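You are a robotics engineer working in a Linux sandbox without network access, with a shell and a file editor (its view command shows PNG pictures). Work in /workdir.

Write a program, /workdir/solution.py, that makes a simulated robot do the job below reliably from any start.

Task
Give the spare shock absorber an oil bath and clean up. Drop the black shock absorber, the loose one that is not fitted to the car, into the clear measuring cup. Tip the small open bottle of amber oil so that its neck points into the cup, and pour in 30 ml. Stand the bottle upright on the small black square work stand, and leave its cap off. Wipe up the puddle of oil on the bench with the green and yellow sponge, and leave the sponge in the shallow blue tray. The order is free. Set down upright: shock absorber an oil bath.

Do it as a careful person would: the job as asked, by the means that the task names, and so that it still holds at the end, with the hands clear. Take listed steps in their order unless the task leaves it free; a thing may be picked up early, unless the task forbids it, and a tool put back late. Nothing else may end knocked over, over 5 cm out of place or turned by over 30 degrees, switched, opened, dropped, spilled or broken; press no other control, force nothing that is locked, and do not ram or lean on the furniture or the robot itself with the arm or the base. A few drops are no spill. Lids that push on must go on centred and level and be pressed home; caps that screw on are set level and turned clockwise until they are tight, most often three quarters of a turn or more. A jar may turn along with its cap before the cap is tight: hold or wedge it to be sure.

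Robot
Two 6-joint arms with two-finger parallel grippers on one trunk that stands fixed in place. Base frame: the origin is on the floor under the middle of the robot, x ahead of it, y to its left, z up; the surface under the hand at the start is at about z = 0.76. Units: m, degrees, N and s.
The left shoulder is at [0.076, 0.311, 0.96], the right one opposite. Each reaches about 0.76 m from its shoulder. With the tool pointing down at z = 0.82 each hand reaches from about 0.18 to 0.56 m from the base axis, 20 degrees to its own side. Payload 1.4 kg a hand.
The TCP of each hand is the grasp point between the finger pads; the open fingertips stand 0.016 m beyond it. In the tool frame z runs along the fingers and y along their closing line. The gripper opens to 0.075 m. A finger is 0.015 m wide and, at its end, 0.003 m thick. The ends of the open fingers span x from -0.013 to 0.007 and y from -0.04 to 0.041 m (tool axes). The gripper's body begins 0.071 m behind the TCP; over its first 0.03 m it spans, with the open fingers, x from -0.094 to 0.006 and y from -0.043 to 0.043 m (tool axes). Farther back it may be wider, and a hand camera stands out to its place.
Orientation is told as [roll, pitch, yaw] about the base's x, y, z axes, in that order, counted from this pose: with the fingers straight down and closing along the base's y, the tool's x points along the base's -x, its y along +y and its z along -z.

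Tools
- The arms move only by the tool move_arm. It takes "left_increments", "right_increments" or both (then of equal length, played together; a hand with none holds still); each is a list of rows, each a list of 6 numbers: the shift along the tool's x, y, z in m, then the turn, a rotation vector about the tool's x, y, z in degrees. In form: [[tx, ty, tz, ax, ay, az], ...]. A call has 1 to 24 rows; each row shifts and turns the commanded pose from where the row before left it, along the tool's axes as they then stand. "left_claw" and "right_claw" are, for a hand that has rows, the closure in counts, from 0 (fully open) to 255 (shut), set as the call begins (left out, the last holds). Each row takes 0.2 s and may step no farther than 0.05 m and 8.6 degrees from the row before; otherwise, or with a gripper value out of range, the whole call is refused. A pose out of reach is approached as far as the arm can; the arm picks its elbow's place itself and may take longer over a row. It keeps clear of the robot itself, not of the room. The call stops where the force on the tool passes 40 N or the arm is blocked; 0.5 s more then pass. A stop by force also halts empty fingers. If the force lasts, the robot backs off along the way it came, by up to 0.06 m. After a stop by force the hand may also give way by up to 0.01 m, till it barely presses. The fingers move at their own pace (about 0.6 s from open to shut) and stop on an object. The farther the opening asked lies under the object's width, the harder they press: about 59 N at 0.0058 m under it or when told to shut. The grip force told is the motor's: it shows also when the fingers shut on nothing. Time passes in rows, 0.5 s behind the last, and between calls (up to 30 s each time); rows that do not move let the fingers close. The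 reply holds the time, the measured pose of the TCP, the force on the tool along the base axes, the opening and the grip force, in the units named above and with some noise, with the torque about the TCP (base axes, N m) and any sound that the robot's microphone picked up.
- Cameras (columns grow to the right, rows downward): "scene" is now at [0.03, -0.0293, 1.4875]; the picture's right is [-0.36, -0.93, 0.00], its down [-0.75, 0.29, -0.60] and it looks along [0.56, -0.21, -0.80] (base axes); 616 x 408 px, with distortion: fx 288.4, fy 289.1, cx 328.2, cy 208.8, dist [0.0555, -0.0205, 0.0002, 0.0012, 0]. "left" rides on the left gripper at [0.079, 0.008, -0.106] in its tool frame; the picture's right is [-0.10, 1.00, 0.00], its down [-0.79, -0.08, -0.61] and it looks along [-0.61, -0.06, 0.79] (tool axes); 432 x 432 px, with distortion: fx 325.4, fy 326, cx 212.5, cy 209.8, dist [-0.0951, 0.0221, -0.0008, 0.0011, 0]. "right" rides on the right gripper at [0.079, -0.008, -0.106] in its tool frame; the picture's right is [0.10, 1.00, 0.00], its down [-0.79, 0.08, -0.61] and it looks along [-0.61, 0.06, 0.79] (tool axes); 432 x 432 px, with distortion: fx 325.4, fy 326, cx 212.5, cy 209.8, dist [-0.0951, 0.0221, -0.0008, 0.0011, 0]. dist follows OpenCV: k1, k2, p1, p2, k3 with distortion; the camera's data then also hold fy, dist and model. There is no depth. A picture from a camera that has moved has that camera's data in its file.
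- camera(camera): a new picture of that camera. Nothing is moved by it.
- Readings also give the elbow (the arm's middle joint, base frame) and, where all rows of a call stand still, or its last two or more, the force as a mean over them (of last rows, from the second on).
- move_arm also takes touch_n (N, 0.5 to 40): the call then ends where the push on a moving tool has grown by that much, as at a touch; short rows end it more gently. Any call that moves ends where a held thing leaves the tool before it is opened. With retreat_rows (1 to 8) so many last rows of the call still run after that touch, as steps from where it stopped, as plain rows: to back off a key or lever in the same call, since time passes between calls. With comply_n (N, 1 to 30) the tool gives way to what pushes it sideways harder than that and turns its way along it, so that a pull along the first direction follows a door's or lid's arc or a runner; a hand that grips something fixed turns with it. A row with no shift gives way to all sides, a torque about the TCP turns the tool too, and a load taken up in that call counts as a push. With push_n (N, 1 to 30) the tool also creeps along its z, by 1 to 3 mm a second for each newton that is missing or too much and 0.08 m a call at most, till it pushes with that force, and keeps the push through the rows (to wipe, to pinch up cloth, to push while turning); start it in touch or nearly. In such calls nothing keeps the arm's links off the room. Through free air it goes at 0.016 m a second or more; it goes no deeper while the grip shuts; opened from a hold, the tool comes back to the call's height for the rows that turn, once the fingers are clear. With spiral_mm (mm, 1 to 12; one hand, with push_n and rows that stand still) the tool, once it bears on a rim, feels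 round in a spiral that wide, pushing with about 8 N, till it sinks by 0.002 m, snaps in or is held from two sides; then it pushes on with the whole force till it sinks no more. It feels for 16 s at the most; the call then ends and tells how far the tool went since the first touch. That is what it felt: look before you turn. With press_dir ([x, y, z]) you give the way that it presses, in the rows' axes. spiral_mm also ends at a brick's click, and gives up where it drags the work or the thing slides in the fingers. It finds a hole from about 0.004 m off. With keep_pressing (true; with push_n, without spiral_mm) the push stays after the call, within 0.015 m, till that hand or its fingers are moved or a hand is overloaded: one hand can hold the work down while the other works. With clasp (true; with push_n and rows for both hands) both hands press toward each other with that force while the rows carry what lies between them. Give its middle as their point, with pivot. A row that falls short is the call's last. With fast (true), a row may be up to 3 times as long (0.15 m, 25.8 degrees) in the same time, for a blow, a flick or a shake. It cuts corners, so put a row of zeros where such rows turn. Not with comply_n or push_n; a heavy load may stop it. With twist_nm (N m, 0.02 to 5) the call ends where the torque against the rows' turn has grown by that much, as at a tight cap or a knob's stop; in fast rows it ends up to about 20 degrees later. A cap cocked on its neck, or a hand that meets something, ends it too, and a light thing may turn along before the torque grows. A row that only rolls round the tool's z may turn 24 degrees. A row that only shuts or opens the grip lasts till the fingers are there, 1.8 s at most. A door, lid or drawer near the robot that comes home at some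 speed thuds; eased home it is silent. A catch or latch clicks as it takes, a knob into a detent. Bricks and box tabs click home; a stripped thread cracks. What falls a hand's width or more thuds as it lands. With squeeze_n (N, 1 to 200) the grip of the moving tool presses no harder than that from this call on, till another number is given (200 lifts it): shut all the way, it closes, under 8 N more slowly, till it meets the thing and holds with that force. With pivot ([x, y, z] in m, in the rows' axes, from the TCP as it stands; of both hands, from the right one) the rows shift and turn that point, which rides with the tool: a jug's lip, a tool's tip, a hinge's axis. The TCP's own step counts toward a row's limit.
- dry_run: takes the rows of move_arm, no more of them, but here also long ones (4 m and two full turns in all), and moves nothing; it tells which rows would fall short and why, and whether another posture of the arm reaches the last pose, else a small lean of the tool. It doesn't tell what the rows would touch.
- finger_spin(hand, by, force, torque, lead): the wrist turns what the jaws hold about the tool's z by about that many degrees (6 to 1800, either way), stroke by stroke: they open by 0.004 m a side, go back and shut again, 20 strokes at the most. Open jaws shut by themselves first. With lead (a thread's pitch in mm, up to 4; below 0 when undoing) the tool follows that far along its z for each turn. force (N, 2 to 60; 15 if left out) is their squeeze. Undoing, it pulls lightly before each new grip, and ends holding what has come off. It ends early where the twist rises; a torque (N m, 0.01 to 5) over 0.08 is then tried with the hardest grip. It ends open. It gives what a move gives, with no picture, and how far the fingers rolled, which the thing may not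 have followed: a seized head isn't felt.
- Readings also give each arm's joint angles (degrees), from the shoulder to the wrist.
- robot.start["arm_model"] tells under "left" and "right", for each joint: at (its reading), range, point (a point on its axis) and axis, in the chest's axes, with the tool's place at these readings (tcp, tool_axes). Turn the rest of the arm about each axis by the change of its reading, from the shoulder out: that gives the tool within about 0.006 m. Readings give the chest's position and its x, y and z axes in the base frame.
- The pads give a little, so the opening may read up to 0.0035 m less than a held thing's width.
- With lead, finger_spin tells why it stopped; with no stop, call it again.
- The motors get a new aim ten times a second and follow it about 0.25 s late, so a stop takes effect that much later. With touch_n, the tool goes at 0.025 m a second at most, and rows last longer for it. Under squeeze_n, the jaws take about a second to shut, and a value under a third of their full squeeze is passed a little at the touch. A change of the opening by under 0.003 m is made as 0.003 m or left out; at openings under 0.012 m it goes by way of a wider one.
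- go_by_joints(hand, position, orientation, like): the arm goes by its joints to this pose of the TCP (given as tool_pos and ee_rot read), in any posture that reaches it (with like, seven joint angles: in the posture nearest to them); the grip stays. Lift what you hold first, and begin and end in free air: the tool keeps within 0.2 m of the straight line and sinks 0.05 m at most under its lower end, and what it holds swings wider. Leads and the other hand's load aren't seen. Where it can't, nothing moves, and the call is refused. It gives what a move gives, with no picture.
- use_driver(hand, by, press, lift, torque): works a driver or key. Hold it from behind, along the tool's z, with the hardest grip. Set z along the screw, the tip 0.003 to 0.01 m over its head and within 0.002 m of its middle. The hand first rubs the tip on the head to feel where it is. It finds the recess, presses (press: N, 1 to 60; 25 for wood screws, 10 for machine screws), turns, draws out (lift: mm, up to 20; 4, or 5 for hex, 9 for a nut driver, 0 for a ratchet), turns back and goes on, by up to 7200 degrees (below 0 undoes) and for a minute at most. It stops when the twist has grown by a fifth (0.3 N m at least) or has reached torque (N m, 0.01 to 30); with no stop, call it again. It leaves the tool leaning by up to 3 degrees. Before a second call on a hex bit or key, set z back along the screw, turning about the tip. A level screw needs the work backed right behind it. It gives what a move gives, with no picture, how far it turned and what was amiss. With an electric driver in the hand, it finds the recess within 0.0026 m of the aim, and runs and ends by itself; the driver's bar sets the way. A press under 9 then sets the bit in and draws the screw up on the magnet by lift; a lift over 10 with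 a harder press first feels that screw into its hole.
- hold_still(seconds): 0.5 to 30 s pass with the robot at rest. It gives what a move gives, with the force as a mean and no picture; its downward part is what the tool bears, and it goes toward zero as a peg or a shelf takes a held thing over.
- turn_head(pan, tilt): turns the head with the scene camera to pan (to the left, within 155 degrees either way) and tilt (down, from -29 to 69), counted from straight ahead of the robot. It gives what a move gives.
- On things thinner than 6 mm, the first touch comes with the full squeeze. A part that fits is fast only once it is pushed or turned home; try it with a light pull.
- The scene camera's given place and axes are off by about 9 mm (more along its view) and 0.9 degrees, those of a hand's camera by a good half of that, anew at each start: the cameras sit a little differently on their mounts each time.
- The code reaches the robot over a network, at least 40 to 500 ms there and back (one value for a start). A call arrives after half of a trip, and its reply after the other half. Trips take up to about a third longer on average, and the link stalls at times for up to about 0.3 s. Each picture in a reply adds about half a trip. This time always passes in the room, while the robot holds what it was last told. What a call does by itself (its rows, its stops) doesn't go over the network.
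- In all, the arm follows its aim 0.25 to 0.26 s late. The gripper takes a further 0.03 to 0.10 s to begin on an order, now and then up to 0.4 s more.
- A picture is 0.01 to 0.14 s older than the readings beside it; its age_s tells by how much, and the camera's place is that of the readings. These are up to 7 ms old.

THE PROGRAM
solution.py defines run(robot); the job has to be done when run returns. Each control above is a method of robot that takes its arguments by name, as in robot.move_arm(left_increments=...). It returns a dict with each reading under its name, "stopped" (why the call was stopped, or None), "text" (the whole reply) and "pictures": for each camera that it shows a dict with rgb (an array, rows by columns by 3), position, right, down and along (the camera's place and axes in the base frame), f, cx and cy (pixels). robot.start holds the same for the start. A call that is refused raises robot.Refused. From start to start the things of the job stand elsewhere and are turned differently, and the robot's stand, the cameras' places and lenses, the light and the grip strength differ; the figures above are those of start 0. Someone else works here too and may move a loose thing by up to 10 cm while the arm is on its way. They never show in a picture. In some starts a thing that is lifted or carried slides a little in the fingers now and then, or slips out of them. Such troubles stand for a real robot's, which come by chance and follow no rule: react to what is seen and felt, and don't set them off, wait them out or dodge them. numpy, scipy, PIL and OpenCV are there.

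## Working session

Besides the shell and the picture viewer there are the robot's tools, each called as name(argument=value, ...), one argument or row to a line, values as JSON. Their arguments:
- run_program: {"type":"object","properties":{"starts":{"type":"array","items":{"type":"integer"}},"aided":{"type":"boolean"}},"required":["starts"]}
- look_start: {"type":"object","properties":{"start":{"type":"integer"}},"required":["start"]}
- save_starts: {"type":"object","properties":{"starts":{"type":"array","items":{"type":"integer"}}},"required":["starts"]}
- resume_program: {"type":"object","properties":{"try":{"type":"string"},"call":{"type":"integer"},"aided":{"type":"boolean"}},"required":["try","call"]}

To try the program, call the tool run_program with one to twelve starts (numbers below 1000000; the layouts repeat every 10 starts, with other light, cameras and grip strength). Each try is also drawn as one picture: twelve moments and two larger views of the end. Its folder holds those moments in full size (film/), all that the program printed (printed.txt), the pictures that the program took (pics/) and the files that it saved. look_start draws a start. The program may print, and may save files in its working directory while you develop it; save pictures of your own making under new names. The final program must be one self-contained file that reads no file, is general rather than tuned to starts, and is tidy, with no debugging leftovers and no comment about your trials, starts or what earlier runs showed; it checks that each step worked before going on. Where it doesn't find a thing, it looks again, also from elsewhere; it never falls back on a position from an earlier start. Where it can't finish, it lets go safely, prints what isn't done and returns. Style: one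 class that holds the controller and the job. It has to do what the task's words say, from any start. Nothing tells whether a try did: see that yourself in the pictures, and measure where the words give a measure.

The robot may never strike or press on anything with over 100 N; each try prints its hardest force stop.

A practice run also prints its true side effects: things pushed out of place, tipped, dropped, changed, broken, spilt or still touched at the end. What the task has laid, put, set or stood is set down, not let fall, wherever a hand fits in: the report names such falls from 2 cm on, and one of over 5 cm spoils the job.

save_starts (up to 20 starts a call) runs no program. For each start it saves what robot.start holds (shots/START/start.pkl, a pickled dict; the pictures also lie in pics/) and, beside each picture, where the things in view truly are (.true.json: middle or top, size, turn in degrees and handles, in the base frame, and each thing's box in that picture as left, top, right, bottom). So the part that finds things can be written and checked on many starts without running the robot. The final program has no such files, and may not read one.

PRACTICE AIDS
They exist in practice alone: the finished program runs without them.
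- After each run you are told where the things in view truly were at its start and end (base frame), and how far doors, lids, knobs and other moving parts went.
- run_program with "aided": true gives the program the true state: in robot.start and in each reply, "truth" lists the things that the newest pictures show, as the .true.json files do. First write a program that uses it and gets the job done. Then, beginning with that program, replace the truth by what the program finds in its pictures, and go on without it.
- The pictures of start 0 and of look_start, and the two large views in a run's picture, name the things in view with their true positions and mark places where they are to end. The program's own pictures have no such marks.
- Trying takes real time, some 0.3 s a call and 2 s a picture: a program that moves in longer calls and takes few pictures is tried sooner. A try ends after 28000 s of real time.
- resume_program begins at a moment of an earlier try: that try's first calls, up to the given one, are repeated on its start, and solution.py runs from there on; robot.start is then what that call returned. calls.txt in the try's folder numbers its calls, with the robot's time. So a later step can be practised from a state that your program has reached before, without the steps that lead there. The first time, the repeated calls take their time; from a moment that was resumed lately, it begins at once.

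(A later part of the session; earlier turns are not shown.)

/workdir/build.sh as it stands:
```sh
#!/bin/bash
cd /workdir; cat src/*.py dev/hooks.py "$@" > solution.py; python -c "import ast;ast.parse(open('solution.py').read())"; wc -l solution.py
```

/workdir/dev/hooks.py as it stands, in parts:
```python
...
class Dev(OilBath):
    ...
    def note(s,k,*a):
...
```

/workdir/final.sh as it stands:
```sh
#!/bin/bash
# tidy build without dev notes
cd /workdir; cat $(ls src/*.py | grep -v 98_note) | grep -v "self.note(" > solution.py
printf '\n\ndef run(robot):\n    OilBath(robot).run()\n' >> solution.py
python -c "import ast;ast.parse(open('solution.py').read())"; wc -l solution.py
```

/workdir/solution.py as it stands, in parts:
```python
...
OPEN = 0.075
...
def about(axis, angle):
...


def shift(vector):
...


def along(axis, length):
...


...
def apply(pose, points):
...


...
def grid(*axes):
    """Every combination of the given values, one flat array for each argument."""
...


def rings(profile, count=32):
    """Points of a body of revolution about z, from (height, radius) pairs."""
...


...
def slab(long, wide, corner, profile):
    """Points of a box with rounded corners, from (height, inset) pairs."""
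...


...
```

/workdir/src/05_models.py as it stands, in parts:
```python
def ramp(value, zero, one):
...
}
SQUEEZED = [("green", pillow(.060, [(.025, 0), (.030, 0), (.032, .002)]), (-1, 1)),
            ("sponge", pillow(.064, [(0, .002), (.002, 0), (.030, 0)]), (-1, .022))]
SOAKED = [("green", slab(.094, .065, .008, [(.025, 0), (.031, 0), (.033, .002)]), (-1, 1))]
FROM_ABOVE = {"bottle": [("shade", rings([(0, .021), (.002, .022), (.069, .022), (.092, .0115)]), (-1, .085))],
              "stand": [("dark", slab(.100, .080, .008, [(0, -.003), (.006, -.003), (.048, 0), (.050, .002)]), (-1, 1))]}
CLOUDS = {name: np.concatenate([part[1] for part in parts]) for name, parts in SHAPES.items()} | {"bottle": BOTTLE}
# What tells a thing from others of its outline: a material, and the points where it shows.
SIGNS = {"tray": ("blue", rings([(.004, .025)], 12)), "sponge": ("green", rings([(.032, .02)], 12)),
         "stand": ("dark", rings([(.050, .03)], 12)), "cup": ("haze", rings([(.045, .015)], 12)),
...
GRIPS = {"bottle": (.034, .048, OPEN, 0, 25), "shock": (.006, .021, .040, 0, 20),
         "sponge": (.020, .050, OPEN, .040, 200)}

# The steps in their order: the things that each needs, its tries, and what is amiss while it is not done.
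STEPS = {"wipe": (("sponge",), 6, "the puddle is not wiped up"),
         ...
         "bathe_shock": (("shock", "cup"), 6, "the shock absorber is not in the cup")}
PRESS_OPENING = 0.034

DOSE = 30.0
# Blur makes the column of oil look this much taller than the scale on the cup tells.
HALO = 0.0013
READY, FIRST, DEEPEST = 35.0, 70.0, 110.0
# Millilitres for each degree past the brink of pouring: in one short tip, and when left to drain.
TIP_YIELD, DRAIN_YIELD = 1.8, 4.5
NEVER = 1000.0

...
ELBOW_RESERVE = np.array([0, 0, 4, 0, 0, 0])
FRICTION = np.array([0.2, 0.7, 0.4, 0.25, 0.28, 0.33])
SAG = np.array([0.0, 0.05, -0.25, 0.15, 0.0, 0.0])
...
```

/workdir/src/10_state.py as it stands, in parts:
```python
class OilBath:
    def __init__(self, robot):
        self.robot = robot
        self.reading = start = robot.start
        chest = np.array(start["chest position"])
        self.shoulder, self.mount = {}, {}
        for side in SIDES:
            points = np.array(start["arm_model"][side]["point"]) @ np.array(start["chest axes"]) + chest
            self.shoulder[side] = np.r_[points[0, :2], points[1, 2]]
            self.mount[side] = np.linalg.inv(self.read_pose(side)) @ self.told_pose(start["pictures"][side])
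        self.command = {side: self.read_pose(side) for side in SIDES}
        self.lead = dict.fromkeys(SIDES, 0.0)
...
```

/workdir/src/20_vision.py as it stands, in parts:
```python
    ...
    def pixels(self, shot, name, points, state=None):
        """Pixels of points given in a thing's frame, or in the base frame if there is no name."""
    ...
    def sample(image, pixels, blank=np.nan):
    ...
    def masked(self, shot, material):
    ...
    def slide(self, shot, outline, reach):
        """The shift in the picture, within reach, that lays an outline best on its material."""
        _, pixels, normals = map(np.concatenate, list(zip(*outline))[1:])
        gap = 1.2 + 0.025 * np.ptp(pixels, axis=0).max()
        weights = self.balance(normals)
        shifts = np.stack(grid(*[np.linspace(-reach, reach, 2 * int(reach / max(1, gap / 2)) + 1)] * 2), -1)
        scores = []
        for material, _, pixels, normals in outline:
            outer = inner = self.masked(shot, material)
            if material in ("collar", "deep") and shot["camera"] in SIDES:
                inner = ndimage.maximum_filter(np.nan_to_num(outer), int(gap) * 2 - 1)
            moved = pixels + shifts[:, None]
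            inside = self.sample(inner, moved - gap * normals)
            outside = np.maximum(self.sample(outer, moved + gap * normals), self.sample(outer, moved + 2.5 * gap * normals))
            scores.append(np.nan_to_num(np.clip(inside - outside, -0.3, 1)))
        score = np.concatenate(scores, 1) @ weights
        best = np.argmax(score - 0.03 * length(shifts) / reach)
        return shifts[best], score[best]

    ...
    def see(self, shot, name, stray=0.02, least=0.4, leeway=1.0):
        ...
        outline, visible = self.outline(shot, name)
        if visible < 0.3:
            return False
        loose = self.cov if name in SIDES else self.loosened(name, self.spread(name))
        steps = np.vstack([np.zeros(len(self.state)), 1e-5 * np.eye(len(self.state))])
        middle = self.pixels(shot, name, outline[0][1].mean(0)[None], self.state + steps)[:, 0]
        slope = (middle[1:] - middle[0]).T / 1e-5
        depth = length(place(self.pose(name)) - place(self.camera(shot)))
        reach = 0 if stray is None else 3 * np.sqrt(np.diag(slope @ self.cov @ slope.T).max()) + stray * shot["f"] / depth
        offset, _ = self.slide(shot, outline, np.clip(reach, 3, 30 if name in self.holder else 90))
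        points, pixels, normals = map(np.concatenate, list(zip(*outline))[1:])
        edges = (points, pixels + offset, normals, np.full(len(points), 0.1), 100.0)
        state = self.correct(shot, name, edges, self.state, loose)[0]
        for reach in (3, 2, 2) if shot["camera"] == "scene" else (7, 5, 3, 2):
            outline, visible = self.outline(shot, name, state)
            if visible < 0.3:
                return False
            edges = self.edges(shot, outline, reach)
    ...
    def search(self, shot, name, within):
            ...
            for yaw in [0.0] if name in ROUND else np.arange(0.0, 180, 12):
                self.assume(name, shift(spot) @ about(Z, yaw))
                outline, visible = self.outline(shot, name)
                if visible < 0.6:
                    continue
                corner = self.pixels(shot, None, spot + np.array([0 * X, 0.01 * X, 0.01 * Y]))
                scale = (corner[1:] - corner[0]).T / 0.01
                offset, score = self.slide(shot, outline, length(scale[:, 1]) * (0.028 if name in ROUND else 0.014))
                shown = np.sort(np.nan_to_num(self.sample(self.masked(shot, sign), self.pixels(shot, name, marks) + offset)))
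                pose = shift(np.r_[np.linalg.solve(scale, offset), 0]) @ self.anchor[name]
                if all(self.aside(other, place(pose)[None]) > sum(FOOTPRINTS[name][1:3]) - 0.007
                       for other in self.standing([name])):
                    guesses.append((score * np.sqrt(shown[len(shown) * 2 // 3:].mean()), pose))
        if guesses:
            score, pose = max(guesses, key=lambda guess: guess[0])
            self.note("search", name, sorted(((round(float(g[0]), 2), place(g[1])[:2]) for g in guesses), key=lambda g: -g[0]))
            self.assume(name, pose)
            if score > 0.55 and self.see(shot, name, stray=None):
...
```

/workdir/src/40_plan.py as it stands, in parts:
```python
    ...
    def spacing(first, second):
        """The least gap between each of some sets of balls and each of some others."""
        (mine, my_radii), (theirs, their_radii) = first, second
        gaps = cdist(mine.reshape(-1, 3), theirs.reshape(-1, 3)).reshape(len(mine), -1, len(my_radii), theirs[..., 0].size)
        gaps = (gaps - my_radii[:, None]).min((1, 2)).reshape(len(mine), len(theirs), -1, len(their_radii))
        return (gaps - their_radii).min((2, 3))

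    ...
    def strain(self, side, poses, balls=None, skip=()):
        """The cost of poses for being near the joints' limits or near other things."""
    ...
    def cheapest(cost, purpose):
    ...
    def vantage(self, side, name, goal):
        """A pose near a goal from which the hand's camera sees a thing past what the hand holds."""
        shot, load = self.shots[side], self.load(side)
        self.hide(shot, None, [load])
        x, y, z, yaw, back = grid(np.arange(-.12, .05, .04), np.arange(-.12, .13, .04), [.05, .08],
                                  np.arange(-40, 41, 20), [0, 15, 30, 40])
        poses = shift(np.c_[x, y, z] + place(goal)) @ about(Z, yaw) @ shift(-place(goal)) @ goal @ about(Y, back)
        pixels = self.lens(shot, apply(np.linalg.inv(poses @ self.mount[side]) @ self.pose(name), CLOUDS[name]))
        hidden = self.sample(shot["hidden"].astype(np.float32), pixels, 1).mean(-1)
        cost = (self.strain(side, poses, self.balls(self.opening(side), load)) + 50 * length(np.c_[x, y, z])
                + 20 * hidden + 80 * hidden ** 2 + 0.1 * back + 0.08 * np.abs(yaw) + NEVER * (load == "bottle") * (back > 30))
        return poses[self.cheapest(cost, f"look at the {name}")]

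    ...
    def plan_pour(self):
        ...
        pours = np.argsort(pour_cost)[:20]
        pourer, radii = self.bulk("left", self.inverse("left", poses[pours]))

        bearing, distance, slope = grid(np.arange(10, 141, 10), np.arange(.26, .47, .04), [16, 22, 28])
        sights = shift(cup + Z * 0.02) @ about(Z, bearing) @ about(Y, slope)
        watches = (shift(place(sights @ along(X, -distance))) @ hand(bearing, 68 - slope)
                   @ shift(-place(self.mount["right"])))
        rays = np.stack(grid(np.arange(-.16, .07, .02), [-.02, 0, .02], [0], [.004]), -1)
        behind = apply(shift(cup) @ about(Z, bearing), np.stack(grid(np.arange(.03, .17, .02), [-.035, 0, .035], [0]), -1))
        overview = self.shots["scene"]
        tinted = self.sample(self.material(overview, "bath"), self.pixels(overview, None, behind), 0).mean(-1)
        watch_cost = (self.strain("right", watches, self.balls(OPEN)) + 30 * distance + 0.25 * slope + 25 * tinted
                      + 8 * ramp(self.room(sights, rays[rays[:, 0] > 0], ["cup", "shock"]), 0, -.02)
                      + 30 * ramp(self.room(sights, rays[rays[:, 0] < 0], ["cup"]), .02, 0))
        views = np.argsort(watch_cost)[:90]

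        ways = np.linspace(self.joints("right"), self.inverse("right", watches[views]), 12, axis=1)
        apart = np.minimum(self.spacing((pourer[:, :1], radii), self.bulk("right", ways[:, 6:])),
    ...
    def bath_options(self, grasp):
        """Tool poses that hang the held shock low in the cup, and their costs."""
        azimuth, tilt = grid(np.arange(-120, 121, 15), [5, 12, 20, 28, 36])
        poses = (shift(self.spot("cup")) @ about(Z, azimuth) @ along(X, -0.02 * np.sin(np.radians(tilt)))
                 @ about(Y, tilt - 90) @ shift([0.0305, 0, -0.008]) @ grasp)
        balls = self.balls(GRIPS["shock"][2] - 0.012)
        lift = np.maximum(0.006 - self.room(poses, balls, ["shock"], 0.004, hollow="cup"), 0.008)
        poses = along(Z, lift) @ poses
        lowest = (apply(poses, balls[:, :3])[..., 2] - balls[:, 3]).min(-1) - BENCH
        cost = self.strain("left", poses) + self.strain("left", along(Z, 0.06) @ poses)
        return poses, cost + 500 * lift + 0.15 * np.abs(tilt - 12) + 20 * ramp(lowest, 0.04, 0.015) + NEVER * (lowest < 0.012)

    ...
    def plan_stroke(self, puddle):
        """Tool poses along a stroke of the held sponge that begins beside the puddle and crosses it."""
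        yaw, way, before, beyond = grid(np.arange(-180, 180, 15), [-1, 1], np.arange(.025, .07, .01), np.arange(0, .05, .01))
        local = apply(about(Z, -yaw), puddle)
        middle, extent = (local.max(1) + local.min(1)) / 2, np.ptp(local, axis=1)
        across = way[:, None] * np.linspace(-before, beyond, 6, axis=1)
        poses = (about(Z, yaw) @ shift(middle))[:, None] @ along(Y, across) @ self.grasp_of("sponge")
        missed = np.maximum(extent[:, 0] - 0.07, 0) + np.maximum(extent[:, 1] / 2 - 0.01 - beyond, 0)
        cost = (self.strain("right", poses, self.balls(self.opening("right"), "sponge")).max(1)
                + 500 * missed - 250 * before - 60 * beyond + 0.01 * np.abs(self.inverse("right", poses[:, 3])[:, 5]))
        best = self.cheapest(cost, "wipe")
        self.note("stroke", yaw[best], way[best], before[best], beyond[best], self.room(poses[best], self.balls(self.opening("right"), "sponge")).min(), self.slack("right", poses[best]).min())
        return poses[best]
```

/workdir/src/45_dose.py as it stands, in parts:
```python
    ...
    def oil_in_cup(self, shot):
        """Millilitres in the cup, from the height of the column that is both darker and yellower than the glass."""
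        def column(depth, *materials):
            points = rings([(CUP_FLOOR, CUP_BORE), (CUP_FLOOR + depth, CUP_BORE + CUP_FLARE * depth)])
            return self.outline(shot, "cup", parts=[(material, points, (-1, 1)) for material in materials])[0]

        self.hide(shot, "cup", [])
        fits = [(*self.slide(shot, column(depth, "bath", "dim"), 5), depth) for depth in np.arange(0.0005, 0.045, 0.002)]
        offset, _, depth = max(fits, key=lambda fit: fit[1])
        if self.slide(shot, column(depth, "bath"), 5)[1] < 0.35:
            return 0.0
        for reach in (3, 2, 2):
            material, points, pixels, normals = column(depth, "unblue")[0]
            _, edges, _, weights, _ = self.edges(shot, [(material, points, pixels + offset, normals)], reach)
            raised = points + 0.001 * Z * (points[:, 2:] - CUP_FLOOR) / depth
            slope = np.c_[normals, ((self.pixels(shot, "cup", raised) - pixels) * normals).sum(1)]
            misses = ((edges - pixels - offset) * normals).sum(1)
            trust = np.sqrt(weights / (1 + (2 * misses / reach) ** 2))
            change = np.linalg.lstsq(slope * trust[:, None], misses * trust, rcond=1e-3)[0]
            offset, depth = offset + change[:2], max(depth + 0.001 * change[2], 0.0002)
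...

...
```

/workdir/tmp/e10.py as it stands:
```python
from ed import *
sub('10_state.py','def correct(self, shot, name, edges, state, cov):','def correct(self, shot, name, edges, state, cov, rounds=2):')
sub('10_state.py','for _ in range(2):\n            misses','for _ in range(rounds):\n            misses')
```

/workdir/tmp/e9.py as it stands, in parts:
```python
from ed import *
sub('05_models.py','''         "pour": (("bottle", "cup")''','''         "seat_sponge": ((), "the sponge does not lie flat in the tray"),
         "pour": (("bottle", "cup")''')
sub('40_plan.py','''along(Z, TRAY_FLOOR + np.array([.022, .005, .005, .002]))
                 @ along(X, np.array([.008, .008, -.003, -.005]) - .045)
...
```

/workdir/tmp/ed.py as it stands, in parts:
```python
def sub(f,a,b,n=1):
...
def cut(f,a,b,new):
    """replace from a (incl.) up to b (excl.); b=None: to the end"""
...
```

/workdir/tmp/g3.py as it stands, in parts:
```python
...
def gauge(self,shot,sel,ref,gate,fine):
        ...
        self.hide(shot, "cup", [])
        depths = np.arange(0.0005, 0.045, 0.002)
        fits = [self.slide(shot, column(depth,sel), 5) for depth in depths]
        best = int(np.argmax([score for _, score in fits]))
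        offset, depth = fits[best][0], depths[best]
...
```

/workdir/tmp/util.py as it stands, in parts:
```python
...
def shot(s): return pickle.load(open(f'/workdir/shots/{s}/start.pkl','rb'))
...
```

```bash
cd /workdir/tmp && python - <<'E'
from ed import *
cut('05_models.py','FROM_ABOVE = ','CLOUDS =','''FROM_ABOVE = {
    "bottle": [("shade", rings([(0, .021), (.002, .022), (.069, .022), (.092, .0115)]), (-1, .085))],
    "stand": [("dark", slab(.100, .080, .008, [(0, -.003), (.006, -.003), (.048, 0), (.050, .002)]), (-1, 1))],
}
''')
sub('05_models.py','SQUEEZED = [','# The sponge looks otherwise in the fingers and in the tray, and so do tall things from high above.\nSQUEEZED = [')
sub('05_models.py','PRESS_OPENING = 0.034\n\nDOSE','\nDOSE')
sub('05_models.py','''         "sponge": (.020, .050, OPEN, .040, 200)}
''','''         "sponge": (.020, .050, OPEN, .040, 200)}
PRESS_OPENING = 0.034
''')
sub('05_models.py','READY, FIRST, DEEPEST =','# Tilts of the bottle: on its way to the cup, where the first tip starts from, and the most it is given.\nREADY, FIRST, DEEPEST =')
sub('05_models.py','NEVER = 1000.0','\n# The cost of a pose that cannot be used.\nNEVER = 1000.0')
sub('05_models.py','FRICTION = np','# For each joint: its lag by friction and by weight, its give for each N m, and how its error varies with posture.\nFRICTION = np')
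sub('20_vision.py','outside = np.maximum(self.sample(outer, moved + gap * normals), self.sample(outer, moved + 2.5 * gap * normals))','outside = np.maximum(*(self.sample(outer, moved + far * normals) for far in (gap, 2.5 * gap)))')
sub('20_vision.py','''        reach = 0 if stray is None else 3 * np.sqrt(np.diag(slope @ self.cov @ slope.T).max()) + stray * shot["f"] / depth
''','''        doubt = np.sqrt(np.diag(slope @ self.cov @ slope.T).max())
        reach = 0 if stray is None else 3 * doubt + stray * shot["f"] / depth
''')
sub('20_vision.py','''                shown = np.sort(np.nan_to_num(self.sample(self.masked(shot, sign), self.pixels(shot, name, marks) + offset)))
''','''                shown = self.sample(self.masked(shot, sign), self.pixels(shot, name, marks) + offset)
                shown = np.sort(np.nan_to_num(shown))
''')
sub('40_plan.py','''        gaps = cdist(mine.reshape(-1, 3), theirs.reshape(-1, 3)).reshape(len(mine), -1, len(my_radii), theirs[..., 0].size)
''','''        gaps = cdist(mine.reshape(-1, 3), theirs.reshape(-1, 3))
        gaps = gaps.reshape(len(mine), -1, len(my_radii), theirs[..., 0].size)
''')
sub('40_plan.py','np.arange(-40, 41, 20), [0, 15, 30, 40])','np.arange(-40, 41, 20), [0, 15, 30] + [40] * (load != "bottle"))')
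sub('40_plan.py',' + NEVER * (load == "bottle") * (back > 30))',')')
sub('40_plan.py','''        behind = apply(shift(cup) @ about(Z, bearing), np.stack(grid(np.arange(.03, .17, .02), [-.035, 0, .035], [0]), -1))
''','''        backdrop = np.stack(grid(np.arange(.03, .17, .02), [-.035, 0, .035], [0]), -1)
        behind = apply(shift(cup) @ about(Z, bearing), backdrop)
''')
sub('40_plan.py','''        cost = self.strain("left", poses) + self.strain("left", along(Z, 0.06) @ poses)
        return poses, cost + 500 * lift + 0.15 * np.abs(tilt - 12) + 20 * ramp(lowest, 0.04, 0.015) + NEVER * (lowest < 0.012)''','''        cost = (self.strain("left", poses) + self.strain("left", along(Z, 0.06) @ poses) + 500 * lift
                + 0.15 * np.abs(tilt - 12) + 20 * ramp(lowest, 0.04, 0.015) + NEVER * (lowest < 0.012))
        return poses, cost''')
sub('40_plan.py','grid(np.arange(-180, 180, 15), [-1, 1], np.arange(.025, .07, .01), np.arange(0, .05, .01))','grid(np.arange(-180, 180, 15), [-1, 1], np.arange(.025, .07, .01),\n                                        np.arange(0, .05, .01))')
sub('40_plan.py','''        best = self.cheapest(cost, "wipe")
''','')
cut('40_plan.py','        self.note("stroke"',None,'        return poses[self.cheapest(cost, "wipe")]\n\n')
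sub('45_dose.py','''        fits = [(*self.slide(shot, column(depth, "bath", "dim"), 5), depth) for depth in np.arange(0.0005, 0.045, 0.002)]
''','''        depths = np.arange(0.0005, 0.045, 0.002)
        fits = [(*self.slide(shot, column(depth, "bath", "dim"), 5), depth) for depth in depths]
''')
sub('10_state.py','class OilBath:\n','class OilBath:\n    """The controller (kinematics, estimate, vision, motion, planning) and the job that it does."""\n\n')
E
cd ..; ./final.sh; awk 'length>120{print FILENAME": "FNR": "length": "$0}' solution.py; sed -n 145,200p solution.py; grep -n -B2 -A1 "# -----" solution.py | head -60
```

```text
1377 solution.py
FOOTPRINTS = {"tray": (.045, .033, .005, TRAY_RIM), "sponge": (.040, .025, .005, .032),
              "stand": (.047, .037, .005, STAND_TOP), "shock": (.023, 0, .008, .016),
              "bottle": (0, 0, .022, MOUTH), "cup": (0, 0, CUP_RIM, CUP_HEIGHT)}
ROUND = ("bottle", "cup")
ARM = {"bottle": "left", "shock": "left", "sponge": "right"}
# Least and greatest opening of a good hold, opening on the way there, opening asked, squeeze in N.
GRIPS = {"bottle": (.034, .048, OPEN, 0, 25), "shock": (.006, .021, .040, 0, 20),
         "sponge": (.020, .050, OPEN, .040, 200)}
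PRESS_OPENING = 0.034

# The steps in their order: the things that each needs, its tries, and what is amiss while it is not done.
STEPS = {"wipe": (("sponge",), 6, "the puddle is not wiped up"),
         "stow_sponge": (("sponge", "tray"), 6, "the sponge is not in the tray"),
         "seat_sponge": ((), 3, "the sponge does not lie flat in the tray"),
         "pour": (("bottle", "cup"), 6, "the cup does not hold 30 ml of oil"),
         "stand_bottle": (("bottle", "stand"), 6, "the bottle is not on the work stand"),
         "bathe_shock": (("shock", "cup"), 6, "the shock absorber is not in the cup")}

DOSE = 30.0
# Blur makes the column of oil look this much taller than the scale on the cup tells.
HALO = 0.0013
# Tilts of the bottle: on its way to the cup, where the first tip starts from, and the most it is given.
READY, FIRST, DEEPEST = 35.0, 70.0, 110.0
# Millilitres for each degree past the brink of pouring: in one short tip, and when left to drain.
TIP_YIELD, DRAIN_YIELD = 1.8, 4.5

# The cost of a pose that cannot be used.
NEVER = 1000.0

# The gripper in the tool frame; a finger's y counts outward from its pad.
FINGERTIP = np.array([(.005, 0, .016), (.005, .002, .016), (-.005, 0, .016), (.006, 0, 0), (.006, .0055, 0),
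                      (-.020, 0, 0)])
FINGER_SHANK = np.array([(.006, .005, 0), (.006, .022, -.050), (.006, 0, -.050), (-.020, 0, 0),
                         (-.050, 0, -.035), (.006, 0, 0)])
FINGER_BALLS = np.array([(.004, .0015, .014, .002), (-.004, .0015, .014, .002), (.002, .004, -.005, .004),
                         (-.020, .004, -.005, .004), (0, .007, -.025, .007), (-.020, .007, -.025, .007),
                         (-.037, .007, -.027, .007), (-.004, .010, -.050, .011), (-.030, .010, -.050, .011),
                         (-.060, .010, -.050, .011), (-.084, .010, -.062, .011)])
BODY_BALLS = np.array([(x, y, -.086, .017) for x in (-.079, -.044, -.009) for y in (-.028, 0, .028)]
                      + [(-.044, 0, -.125, .035), (-.044, 0, -.166, .040), (.079, 0, -.113, .024),
                         (.040, 0, -.113, .008)])

# Joints: azimuth, shoulder, elbow, wrist pitch, wrist yaw, roll.
UPPER_ARM, FOREARM, WRIST_LINK, SHOULDER_OFFSET, LIMB_RADIUS = 0.264, 0.2522, 0.074, 0.020, 0.06
TRUNK_FRONT, TRUNK_TOP = 0.17, 0.93
WRIST = np.array([-0.044, 0.0, -0.1664])
JOINT_LOW = np.array([-120, -88, 17, -74, -88, -118])
JOINT_HIGH = np.array([120, 118, 161, 101, 88, 118])
ELBOW_RESERVE = np.array([0, 0, 4, 0, 0, 0])
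# For each joint: its lag by friction and by weight, its give for each N m, and how its error varies with posture.
FRICTION = np.array([0.2, 0.7, 0.4, 0.25, 0.28, 0.33])
SAG = np.array([0.0, 0.05, -0.25, 0.15, 0.0, 0.0])
BOTTLE_SAG = np.array([0.0, -0.3, -0.2, -0.2, 0.0, 0.0])
SOFTNESS = np.array([0.4, 0.4, 0.37, 1.1, 1.1, 1.1])
DRIFT = np.array([0.15, 0.2, 0.2, 0.3, 0.3, 0.3])

236-        self.puddle = None
237-
238:    # ---------------------------------------------------------------- kinematics
239-
--
279-        return self.reading[side + "_opening"]
280-
281:    # ---------------------------------------------------------------- estimate
282-
--
364-        return state, (cov + cov.T) / 2, pull @ expected @ pull
365-
366:    # ---------------------------------------------------------------- vision
367-
--
644-        return False
645-
646:    # ---------------------------------------------------------------- motion
647-
--
772-        self.move(side, self.eased(side, along(Z, height) @ self.tool(side)))
773-
774:    # ---------------------------------------------------------------- planning
775-
--
1010-        return poses[self.cheapest(cost, "wipe")]
1011-
1012:    # ---------------------------------------------------------------- dosing
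1013-
--
1082-        raise RuntimeError("no more oil comes")
1083-
1084:    # ---------------------------------------------------------------- looking
1085-
--
1162-        self.travel(side, self.viewpoint(side, self.spot(name) + Z * FOOTPRINTS[name][3] / 2, 0.13, swing))
1163-
1164:    # ---------------------------------------------------------------- handling
1165-
--
1239-        return options(self.grasp_of(name))[0][choice]
1240-
1241:    # ---------------------------------------------------------------- the job
1242-
```

```bash
cd /workdir && cp solution.py tmp/final_v1.py
```

```text
(no output)
```

run_program(
  starts=[100,101,102,103,104,105,106,107,108,109],
)

```text
start 100: the program ran to its end; ended at 269 s after 142 calls; force stops 0; side effects: none; picture: runs/022_start100/film.png
truly, at the start (base frame, m): shock absorber middle [0.368, 0.114, 0.768], turned 28.0 degrees; measuring cup middle [0.504, 0.145, 0.79], turned 62.0 degrees; shock oil bottle middle [0.584, -0.058, 0.814], turned -125.0 degrees; car work stand top [0.62, 0.1, 0.81], turned 180.0 degrees; sponge middle [0.422, -0.133, 0.776]; parts tray middle [0.564, -0.188, 0.77], turned 76.0 degrees; battery pack middle [0.655, -0.17, 0.771], turned -94.0 degrees; motor wire middle [0.686, -0.412, 0.762], turned -90.0 degrees; electric motor middle [0.755, -0.32, 0.787], turned -90.0 degrees; battery pack middle [0.725, -0.16, 0.771], turned -87.0 degrees; electric motor middle [0.755, -0.38, 0.787], turned -90.0 degrees; oil bottle cap middle [0.66, -0.02, 0.768], turned -90.0 degrees; car work stand middle [0.62, 0.1, 0.785], turned -90.0 degrees; charger mode dial middle [0.831, -0.235, 0.81], turned to 0.0 degrees (shut 0.0, open 120.0)
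truly, at the end (base frame, m): shock absorber middle [0.503, 0.146, 0.788], turned -140.0 degrees; measuring cup middle [0.501, 0.145, 0.79], turned 61.0 degrees; shock oil bottle middle [0.619, 0.099, 0.864], turned -79.0 degrees; car work stand top [0.62, 0.1, 0.81], turned 180.0 degrees; sponge middle [0.568, -0.192, 0.78]; parts tray middle [0.566, -0.192, 0.77], turned 77.0 degrees
truly, parts that move: charger mode dial turns from 0 (shut) to 120 (open) degrees: 0 at the start, 0 to 0 on the way, 0 at the end; front left car wheel turns from 0 (shut) to 360 (open) degrees: -0 at the start, -0 to -0 on the way, -0 at the end; front suspension arm turns from 0 (shut) to 6 (open) degrees: -0 at the start, -0 to -0 on the way, -0 at the end; front suspension arm turns from 0 (shut) to 6 (open) degrees: -0 at the start, -0 to -0 on the way, -0 at the end; front right car wheel turns from 0 (shut) to 360 (open) degrees: -0 at the start, -0 to -0 on the way, -0 at the end; left steering hub turns from -18 (shut) to 18 (open) degrees: -0 at the start, -0 to -0 on the way, -0 at the end; kitchen scale tare button slides from 0 (shut) to 2 (open) mm: -0 at the start, -0 to -0 on the way, -0 at the end; charger start key slides from 0 (shut) to 2 (open) mm: -0 at the start, -0 to -0 on the way, -0 at the end
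The cup was last measured at 29.3 ml of oil.

start 101: the program ran to its end; ended at 261 s after 146 calls; force stops 0; side effects: none; picture: runs/022_start101/film.png
truly, at the start (base frame, m): shock absorber middle [0.545, 0.268, 0.768], turned -149.0 degrees; measuring cup middle [0.442, 0.188, 0.79], turned 85.0 degrees; shock oil bottle middle [0.62, 0.008, 0.814], turned 174.0 degrees; car work stand top [0.67, 0.15, 0.81], turned -180.0 degrees; sponge middle [0.434, -0.069, 0.776]; parts tray middle [0.593, -0.101, 0.77], turned -51.0 degrees; motor wire middle [0.701, -0.362, 0.762], turned -80.0 degrees; solder reel middle [0.715, -0.456, 0.772], turned -90.0 degrees; battery pack middle [0.705, -0.12, 0.771], turned -94.0 degrees; electric motor middle [0.805, -0.33, 0.787], turned -90.0 degrees; electric motor middle [0.805, -0.27, 0.787], turned -90.0 degrees; car work stand middle [0.67, 0.15, 0.785], turned -90.0 degrees; battery pack middle [0.775, -0.11, 0.771], turned -87.0 degrees
truly, at the end (base frame, m): shock absorber middle [0.454, 0.184, 0.794], turned 170.0 degrees; measuring cup middle [0.442, 0.188, 0.79], turned 85.0 degrees; shock oil bottle middle [0.667, 0.146, 0.864], turned -177.0 degrees; car work stand top [0.67, 0.15, 0.81], turned -180.0 degrees; sponge middle [0.584, -0.097, 0.78]; parts tray middle [0.582, -0.099, 0.77], turned -49.0 degrees
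truly, parts that move: front left car wheel turns from 0 (shut) to 360 (open) degrees: -0 at the start, -0 to -0 on the way, -0 at the end; left steering hub turns from -18 (shut) to 18 (open) degrees: -0 at the start, -0 to -0 on the way, -0 at the end; front suspension arm turns from 0 (shut) to 6 (open) degrees: -0 at the start, -0 to -0 on the way, -0 at the end; front suspension arm turns from 0 (shut) to 6 (open) degrees: -0 at the start, -0 to -0 on the way, -0 at the end; right steering hub turns from -18 (shut) to 18 (open) degrees: -0 at the start, -0 to -0 on the way, -0 at the end; front right car wheel turns from 0 (shut) to 360 (open) degrees: -0 at the start, -0 to -0 on the way, -0 at the end; charger mode dial turns from 0 (shut) to 120 (open) degrees: 0 at the start, 0 to 0 on the way, 0 at the end; front suspension arm turns from 0 (shut) to 6 (open) degrees: -0 at the start, -0 to -0 on the way, -0 at the end
bathe_shock: the shock is not where it was expected
The cup was last measured at 29.6 ml of oil.

start 102: the program ran to its end; ended at 486 s after 274 calls; force stops 0; side effects: shock oil tipped; spilled 28 ml or g; something was spilt; picture: runs/022_start102/film.png
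truly, at the start (base frame, m): shock absorber middle [0.506, 0.197, 0.768], turned -7.0 degrees; measuring cup middle [0.558, 0.275, 0.79], turned 0.0 degrees; shock oil bottle middle [0.575, -0.028, 0.814], turned 178.0 degrees; car work stand top [0.67, 0.1, 0.81], turned 180.0 degrees; sponge middle [0.421, -0.134, 0.776]; parts tray middle [0.549, -0.167, 0.77], turned -51.0 degrees; motor wire middle [0.701, -0.412, 0.762], turned -80.0 degrees; battery pack middle [0.705, -0.17, 0.771], turned -94.0 degrees; motor wire middle [0.736, -0.412, 0.762], turned -90.0 degrees; battery pack middle [0.775, -0.16, 0.771], turned -87.0 degrees; electric motor middle [0.805, -0.32, 0.787], turned -90.0 degrees; electric motor middle [0.805, -0.38, 0.787], turned -90.0 degrees; oil bottle cap middle [0.71, -0.02, 0.768], turned -90.0 degrees; car work stand middle [0.67, 0.1, 0.785], turned -90.0 degrees
truly, at the end (base frame, m): shock absorber middle [0.56, 0.266, 0.788], turned -63.0 degrees; measuring cup middle [0.559, 0.269, 0.79], turned 2.0 degrees; shock oil bottle middle [0.668, 0.04, 0.781], turned 90.0 degrees; car work stand top [0.67, 0.102, 0.81], turned 180.0 degrees; sponge middle [0.548, -0.161, 0.781]; parts tray middle [0.547, -0.163, 0.77], turned -51.0 degrees
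truly, parts that move: front left car wheel turns from 0 (shut) to 360 (open) degrees: -0 at the start, -0 to -0 on the way, -0 at the end; left steering hub turns from -18 (shut) to 18 (open) degrees: -0 at the start, -0 to -0 on the way, -0 at the end; front suspension arm turns from 0 (shut) to 6 (open) degrees: -0 at the start, -0 to -0 on the way, -0 at the end; front suspension arm turns from 0 (shut) to 6 (open) degrees: -0 at the start, -0 to -0 on the way, -0 at the end; front right car wheel turns from 0 (shut) to 360 (open) degrees: -0 at the start, -0 to -0 on the way, -0 at the end; right steering hub turns from -18 (shut) to 18 (open) degrees: -0 at the start, -0 to -0 on the way, -0 at the end; kitchen scale tare button slides from 0 (shut) to 2 (open) mm: -0 at the start, -0 to -0 on the way, -0 at the end; motor shaft turns from 0 (shut) to 360 (open) degrees: 0 at the start, 0 to 0 on the way, 0 at the end
pour: the bottle is not where it was expected
pour: the bottle is not where it was expected
pour: the bottle is not where it was expected
pour: the bottle is not where it was expected
pour: the bottle is not where it was expected
pour: the fingers missed the bottle
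stand_bottle: the fingers missed the bottle
stand_bottle: the bottle is not where it was expected
stand_bottle: the bottle is not where it was expected
stand_bottle: the fingers missed the bottle
stand_bottle: the fingers missed the bottle
stand_bottle: the fingers missed the bottle
The cup was last measured at 0.0 ml of oil.
Not done: the cup does not hold 30 ml of oil.
Not done: the bottle is not on the work stand.

start 103: the program ran to its end; ended at 266 s after 137 calls; force stops 0; side effects: none; picture: runs/022_start103/film.png
truly, at the start (base frame, m): shock absorber middle [0.381, 0.145, 0.768], turned 108.0 degrees; measuring cup middle [0.497, 0.216, 0.79], turned -168.0 degrees; shock oil bottle middle [0.521, 0.111, 0.814], turned -24.0 degrees; car work stand top [0.62, 0.1, 0.81], turned 180.0 degrees; sponge middle [0.428, -0.181, 0.776]; parts tray middle [0.555, -0.15, 0.77], turned -167.0 degrees; battery pack middle [0.655, -0.17, 0.771], turned -94.0 degrees; solder reel middle [0.665, -0.506, 0.772], turned -90.0 degrees; electric motor middle [0.755, -0.32, 0.787], turned -90.0 degrees; battery pack middle [0.725, -0.16, 0.771], turned -87.0 degrees; electric motor middle [0.755, -0.38, 0.787], turned -90.0 degrees; oil bottle cap middle [0.66, -0.02, 0.768], turned -90.0 degrees; car work stand middle [0.62, 0.1, 0.785], turned -90.0 degrees; charger mode dial middle [0.831, -0.235, 0.81], turned to 0.0 degrees (shut 0.0, open 120.0)
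truly, at the end (base frame, m): shock absorber middle [0.485, 0.212, 0.794], turned 135.0 degrees; measuring cup middle [0.496, 0.215, 0.79], turned -169.0 degrees; shock oil bottle middle [0.617, 0.104, 0.864], turned -66.0 degrees; car work stand top [0.62, 0.1, 0.81], turned -180.0 degrees; sponge middle [0.554, -0.151, 0.78]; parts tray middle [0.554, -0.15, 0.77], turned -169.0 degrees
truly, parts that move: charger mode dial turns from 0 (shut) to 120 (open) degrees: 0 at the start, 0 to 0 on the way, 0 at the end; front left car wheel turns from 0 (shut) to 360 (open) degrees: -0 at the start, -0 to -0 on the way, -0 at the end; front suspension arm turns from 0 (shut) to 6 (open) degrees: -0 at the start, -0 to -0 on the way, -0 at the end; left steering hub turns from -18 (shut) to 18 (open) degrees: -0 at the start, -0 to -0 on the way, -0 at the end; front suspension arm turns from 0 (shut) to 6 (open) degrees: -0 at the start, -0 to -0 on the way, -0 at the end; front right car wheel turns from 0 (shut) to 360 (open) degrees: -0 at the start, -0 to -0 on the way, -0 at the end; right steering hub turns from -18 (shut) to 18 (open) degrees: -0 at the start, -0 to -0 on the way, -0 at the end; kitchen scale tare button slides from 0 (shut) to 2 (open) mm: -0 at the start, -0 to -0 on the way, -0 at the end
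The cup was last measured at 30.8 ml of oil.

start 104: the program ran to its end; ended at 297 s after 171 calls; force stops 0; side effects: none; picture: runs/022_start104/film.png
truly, at the start (base frame, m): shock absorber middle [0.467, 0.166, 0.768], turned 20.0 degrees; measuring cup middle [0.585, 0.138, 0.79], turned -154.0 degrees; shock oil bottle middle [0.64, -0.057, 0.814], turned -15.0 degrees; car work stand top [0.72, 0.05, 0.81], turned 180.0 degrees; sponge middle [0.466, -0.14, 0.776]; parts tray middle [0.621, -0.187, 0.77], turned 110.0 degrees
truly, at the end (base frame, m): shock absorber middle [0.591, 0.138, 0.788], turned 3.0 degrees; measuring cup middle [0.588, 0.136, 0.79], turned -154.0 degrees; shock oil bottle middle [0.708, 0.054, 0.864], turned 14.0 degrees; car work stand top [0.72, 0.05, 0.81], turned 180.0 degrees; sponge middle [0.62, -0.196, 0.78]; parts tray middle [0.618, -0.196, 0.77], turned 110.0 degrees
truly, parts that move: front left car wheel turns from 0 (shut) to 360 (open) degrees: -0 at the start, -0 to -0 on the way, -0 at the end; left steering hub turns from -18 (shut) to 18 (open) degrees: -0 at the start, -0 to -0 on the way, -0 at the end; front suspension arm turns from 0 (shut) to 6 (open) degrees: -0 at the start, -0 to -0 on the way, -0 at the end; front suspension arm turns from 0 (shut) to 6 (open) degrees: -0 at the start, -0 to -0 on the way, -0 at the end; right steering hub turns from -18 (shut) to 18 (open) degrees: -0 at the start, -0 to -0 on the way, -0 at the end; front right car wheel turns from 0 (shut) to 360 (open) degrees: -0 at the start, -0 to -0 on the way, -0 at the end; charger mode dial turns from 0 (shut) to 120 (open) degrees: 0 at the start, 0 to 0 on the way, 0 at the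 end; motor shaft turns from 0 (shut) to 360 (open) degrees: 0 at the start, 0 to 0 on the way, 0 at the end
bathe_shock: there is no free way to reach the cup
bathe_shock: there is no free way to reach the cup
The cup was last measured at 30.1 ml of oil.

start 105: the program ran to its end; ended at 246 s after 144 calls; force stops 0; side effects: none; picture: runs/022_start105/film.png
truly, at the start (base frame, m): shock absorber middle [0.473, 0.273, 0.768], turned -126.0 degrees; measuring cup middle [0.614, 0.314, 0.79], turned 127.0 degrees; shock oil bottle middle [0.655, 0.027, 0.814], turned -92.0 degrees; car work stand top [0.72, 0.15, 0.81], turned 180.0 degrees; sponge middle [0.547, -0.027, 0.776]; parts tray middle [0.632, -0.148, 0.77], turned 164.0 degrees; motor wire middle [0.751, -0.362, 0.762], turned -80.0 degrees; solder reel middle [0.765, -0.456, 0.772], turned -90.0 degrees; motor wire middle [0.786, -0.362, 0.762], turned -90.0 degrees; battery pack middle [0.755, -0.12, 0.771], turned -94.0 degrees
truly, at the end (base frame, m): shock absorber middle [0.617, 0.311, 0.788], turned -54.0 degrees; measuring cup middle [0.615, 0.312, 0.79], turned 127.0 degrees; shock oil bottle middle [0.718, 0.15, 0.864], turned -80.0 degrees; car work stand top [0.72, 0.15, 0.81], turned -180.0 degrees; sponge middle [0.638, -0.138, 0.781]; parts tray middle [0.637, -0.14, 0.77], turned 163.0 degrees
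truly, parts that move: front left car wheel turns from 0 (shut) to 360 (open) degrees: -0 at the start, -0 to -0 on the way, -0 at the end; front suspension arm turns from 0 (shut) to 6 (open) degrees: -0 at the start, -0 to -0 on the way, -0 at the end; front suspension arm turns from 0 (shut) to 6 (open) degrees: -0 at the start, -0 to -0 on the way, -0 at the end; front right car wheel turns from 0 (shut) to 360 (open) degrees: -0 at the start, -0 to -0 on the way, -0 at the end; right steering hub turns from -18 (shut) to 18 (open) degrees: -0 at the start, -0 to -0 on the way, -0 at the end; kitchen scale tare button slides from 0 (shut) to 2 (open) mm: -0 at the start, -0 to -0 on the way, -0 at the end; left steering hub turns from -18 (shut) to 18 (open) degrees: -0 at the start, -0 to -0 on the way, -0 at the end; charger mode dial turns from 0 (shut) to 120 (open) degrees: 0 at the start, 0 to 0 on the way, 0 at the end
The cup was last measured at 29.5 ml of oil.

start 106: the program ran to its end; ended at 239 s after 140 calls; force stops 0; side effects: none; picture: runs/022_start106/film.png
truly, at the start (base frame, m): shock absorber middle [0.466, 0.08, 0.768], turned -9.0 degrees; measuring cup middle [0.569, 0.163, 0.79], turned 62.0 degrees; shock oil bottle middle [0.652, -0.041, 0.814], turned 143.0 degrees; car work stand top [0.72, 0.05, 0.81], turned 180.0 degrees; sponge middle [0.482, -0.202, 0.776]; parts tray middle [0.653, -0.199, 0.77], turned 38.0 degrees; battery pack middle [0.755, -0.22, 0.771], turned -94.0 degrees; oil bottle cap middle [0.76, -0.07, 0.768], turned -90.0 degrees
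truly, at the end (base frame, m): shock absorber middle [0.572, 0.167, 0.788], turned 39.0 degrees; measuring cup middle [0.571, 0.163, 0.79], turned 62.0 degrees; shock oil bottle middle [0.711, 0.052, 0.864], turned 173.0 degrees; car work stand top [0.72, 0.05, 0.81], turned 180.0 degrees; sponge middle [0.662, -0.201, 0.78]; parts tray middle [0.661, -0.2, 0.77], turned 39.0 degrees
truly, parts that move: front left car wheel turns from 0 (shut) to 360 (open) degrees: -0 at the start, -0 to -0 on the way, -0 at the end; front suspension arm turns from 0 (shut) to 6 (open) degrees: -0 at the start, -0 to -0 on the way, -0 at the end; front suspension arm turns from 0 (shut) to 6 (open) degrees: -0 at the start, -0 to -0 on the way, -0 at the end; right steering hub turns from -18 (shut) to 18 (open) degrees: -0 at the start, -0 to -0 on the way, -0 at the end; front right car wheel turns from 0 (shut) to 360 (open) degrees: -0 at the start, -0 to -0 on the way, -0 at the end; left steering hub turns from -18 (shut) to 18 (open) degrees: -0 at the start, -0 to -0 on the way, -0 at the end; charger mode dial turns from 0 (shut) to 120 (open) degrees: 0 at the start, 0 to 0 on the way, 0 at the end; front suspension arm turns from 0 (shut) to 6 (open) degrees: -0 at the start, -0 to -0 on the way, -0 at the end
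The cup was last measured at 30.0 ml of oil.

start 107: the program ran to its end; ended at 238 s after 136 calls; force stops 0; side effects: none; picture: runs/022_start107/film.png
truly, at the start (base frame, m): shock absorber middle [0.379, 0.201, 0.768], turned 53.0 degrees; measuring cup middle [0.49, 0.159, 0.79], turned -122.0 degrees; shock oil bottle middle [0.508, -0.114, 0.814], turned -109.0 degrees; car work stand top [0.62, 0.1, 0.81], turned 180.0 degrees; sponge middle [0.389, -0.087, 0.776]; parts tray middle [0.458, -0.22, 0.77], turned -108.0 degrees; car work stand middle [0.62, 0.1, 0.785], turned -90.0 degrees
truly, at the end (base frame, m): shock absorber middle [0.5, 0.16, 0.793], turned -148.0 degrees; measuring cup middle [0.491, 0.159, 0.79], turned -122.0 degrees; shock oil bottle middle [0.617, 0.099, 0.864], turned -54.0 degrees; car work stand top [0.62, 0.1, 0.81], turned 180.0 degrees; sponge middle [0.457, -0.223, 0.78]; parts tray middle [0.456, -0.223, 0.77], turned -107.0 degrees
truly, parts that move: front left car wheel turns from 0 (shut) to 360 (open) degrees: -0 at the start, -0 to -0 on the way, -0 at the end; left steering hub turns from -18 (shut) to 18 (open) degrees: -0 at the start, -0 to -0 on the way, -0 at the end; front suspension arm turns from 0 (shut) to 6 (open) degrees: -0 at the start, -0 to -0 on the way, -0 at the end; front suspension arm turns from 0 (shut) to 6 (open) degrees: -0 at the start, -0 to -0 on the way, -0 at the end; front right car wheel turns from 0 (shut) to 360 (open) degrees: -0 at the start, -0 to -0 on the way, -0 at the end; charger mode dial turns from 0 (shut) to 120 (open) degrees: 0 at the start, 0 to 0 on the way, 0 at the end; motor shaft turns from 0 (shut) to 360 (open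) degrees: 0 at the start, 0 to 0 on the way, 0 at the end; motor shaft turns from 0 (shut) to 360 (open) degrees: -0 at the start, -0 to -0 on the way, -0 at the end
The cup was last measured at 29.6 ml of oil.

start 108: the program ran to its end; ended at 228 s after 134 calls; force stops 0; side effects: none; picture: runs/022_start108/film.png
truly, at the start (base frame, m): shock absorber middle [0.387, 0.299, 0.768], turned -100.0 degrees; measuring cup middle [0.494, 0.248, 0.79], turned -74.0 degrees; shock oil bottle middle [0.565, 0.025, 0.814], turned -147.0 degrees; car work stand top [0.62, 0.15, 0.81], turned 180.0 degrees; sponge middle [0.436, -0.04, 0.776]; parts tray middle [0.52, -0.2, 0.77], turned -157.0 degrees; motor wire middle [0.651, -0.362, 0.762], turned -80.0 degrees; motor wire middle [0.686, -0.362, 0.762], turned -90.0 degrees; battery pack middle [0.655, -0.12, 0.771], turned -94.0 degrees; electric motor middle [0.755, -0.27, 0.787], turned -90.0 degrees; electric motor middle [0.755, -0.33, 0.787], turned -90.0 degrees; battery pack middle [0.725, -0.11, 0.771], turned -87.0 degrees; car work stand middle [0.62, 0.15, 0.785], turned -90.0 degrees; soldering iron middle [0.75, -0.488, 0.794], turned -90.0 degrees; soldering iron rest middle [0.75, -0.52, 0.781], turned -90.0 degrees; oil bottle cap middle [0.66, 0.03, 0.768], turned -90.0 degrees
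truly, at the end (base frame, m): shock absorber middle [0.497, 0.25, 0.788], turned 40.0 degrees; measuring cup middle [0.495, 0.249, 0.79], turned -74.0 degrees; shock oil bottle middle [0.621, 0.149, 0.864], turned -122.0 degrees; car work stand top [0.62, 0.15, 0.81], turned 180.0 degrees; sponge middle [0.518, -0.199, 0.781]; parts tray middle [0.518, -0.199, 0.77], turned -158.0 degrees
truly, parts that move: front left car wheel turns from 0 (shut) to 360 (open) degrees: -0 at the start, -0 to -0 on the way, -0 at the end; front suspension arm turns from 0 (shut) to 6 (open) degrees: -0 at the start, -0 to -0 on the way, -0 at the end; front suspension arm turns from 0 (shut) to 6 (open) degrees: -0 at the start, -0 to -0 on the way, -0 at the end; right steering hub turns from -18 (shut) to 18 (open) degrees: -0 at the start, -0 to -0 on the way, -0 at the end; front right car wheel turns from 0 (shut) to 360 (open) degrees: -0 at the start, -0 to -0 on the way, -0 at the end; left steering hub turns from -18 (shut) to 18 (open) degrees: -0 at the start, -0 to -0 on the way, -0 at the end; charger mode dial turns from 0 (shut) to 120 (open) degrees: 0 at the start, 0 to 0 on the way, 0 at the end; charger start key slides from 0 (shut) to 2 (open) mm: -0 at the start, -0 to -0 on the way, -0 at the end
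The cup was last measured at 30.3 ml of oil.

start 109: the program ran to its end; ended at 262 s after 141 calls; force stops 0; side effects: none; picture: runs/022_start109/film.png
truly, at the start (base frame, m): shock absorber middle [0.436, 0.103, 0.768], turned -36.0 degrees; measuring cup middle [0.537, 0.173, 0.79], turned 72.0 degrees; shock oil bottle middle [0.635, -0.054, 0.814], turned -162.0 degrees; car work stand top [0.67, 0.05, 0.81], turned 180.0 degrees; sponge middle [0.426, -0.165, 0.776]; parts tray middle [0.592, -0.305, 0.77], turned 67.0 degrees
truly, at the end (base frame, m): shock absorber middle [0.542, 0.167, 0.788], turned -46.0 degrees; measuring cup middle [0.54, 0.168, 0.79], turned 73.0 degrees; shock oil bottle middle [0.669, 0.051, 0.864], turned 175.0 degrees; car work stand top [0.67, 0.05, 0.81], turned -180.0 degrees; sponge middle [0.596, -0.308, 0.78]; parts tray middle [0.594, -0.307, 0.77], turned 68.0 degrees
truly, parts that move: front left car wheel turns from 0 (shut) to 360 (open) degrees: -0 at the start, -0 to -0 on the way, -0 at the end; front suspension arm turns from 0 (shut) to 6 (open) degrees: -0 at the start, -0 to -0 on the way, -0 at the end; front suspension arm turns from 0 (shut) to 6 (open) degrees: -0 at the start, -0 to -0 on the way, -0 at the end; right steering hub turns from -18 (shut) to 18 (open) degrees: -0 at the start, -0 to -0 on the way, -0 at the end; front right car wheel turns from 0 (shut) to 360 (open) degrees: -0 at the start, -0 to -0 on the way, -0 at the end; left steering hub turns from -18 (shut) to 18 (open) degrees: -0 at the start, -0 to -0 on the way, -0 at the end; charger mode dial turns from 0 (shut) to 120 (open) degrees: 0 at the start, 0 to 0 on the way, 0 at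 the end; motor shaft turns from 0 (shut) to 360 (open) degrees: -0 at the start, -0 to -0 on the way, -0 at the end
The cup was last measured at 29.3 ml of oil.
```

```bash
cd /workdir && ls runs/022_start102 runs/022_start102/pics | grep -v json | tr '\n' ' ' | cut -c1-1300; ./build.sh
```

```text
runs/022_start102: calls.txt film film.png pics printed.txt solution.py  runs/022_start102/pics: 000_left.png 000_right.png 000_scene.png 006_scene.png 009_left.png 011_left.png 014_left.png 018_right.png 020_right.png 023_right.png 025_right.png 031_right.png 039_right.png 043_scene.png 051_right.png 055_scene.png 057_scene.png 059_scene.png 061_left.png 065_right.png 069_right.png 078_right.png 083_scene.png 085_scene.png 087_scene.png 089_left.png 093_right.png 097_right.png 106_right.png 111_scene.png 113_left.png 115_left.png 120_scene.png 122_scene.png 124_scene.png 126_left.png 130_right.png 133_left.png 136_left.png 140_scene.png 142_scene.png 144_scene.png 146_left.png 148_left.png 153_scene.png 155_scene.png 157_scene.png 159_left.png 162_left.png 165_left.png 169_scene.png 171_left.png 173_left.png 178_scene.png 180_left.png 182_left.png 184_left.png 195_scene.png 197_left.png 199_left.png 201_left.png 212_scene.png 214_scene.png 216_scene.png 218_left.png 222_scene.png 224_left.png 228_scene.png 230_left.png 232_left.png 234_left.png 246_scene.png 248_left.png 250_left.png 252_left.png 264_scene.png 266_left.png 268_left.png 270_left.png 282_scene.png 284_left.png 287_left.png 292_left.png 294_left.png 298_left.png 305_left.png 308_scene.png 
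1458 solution.py
```

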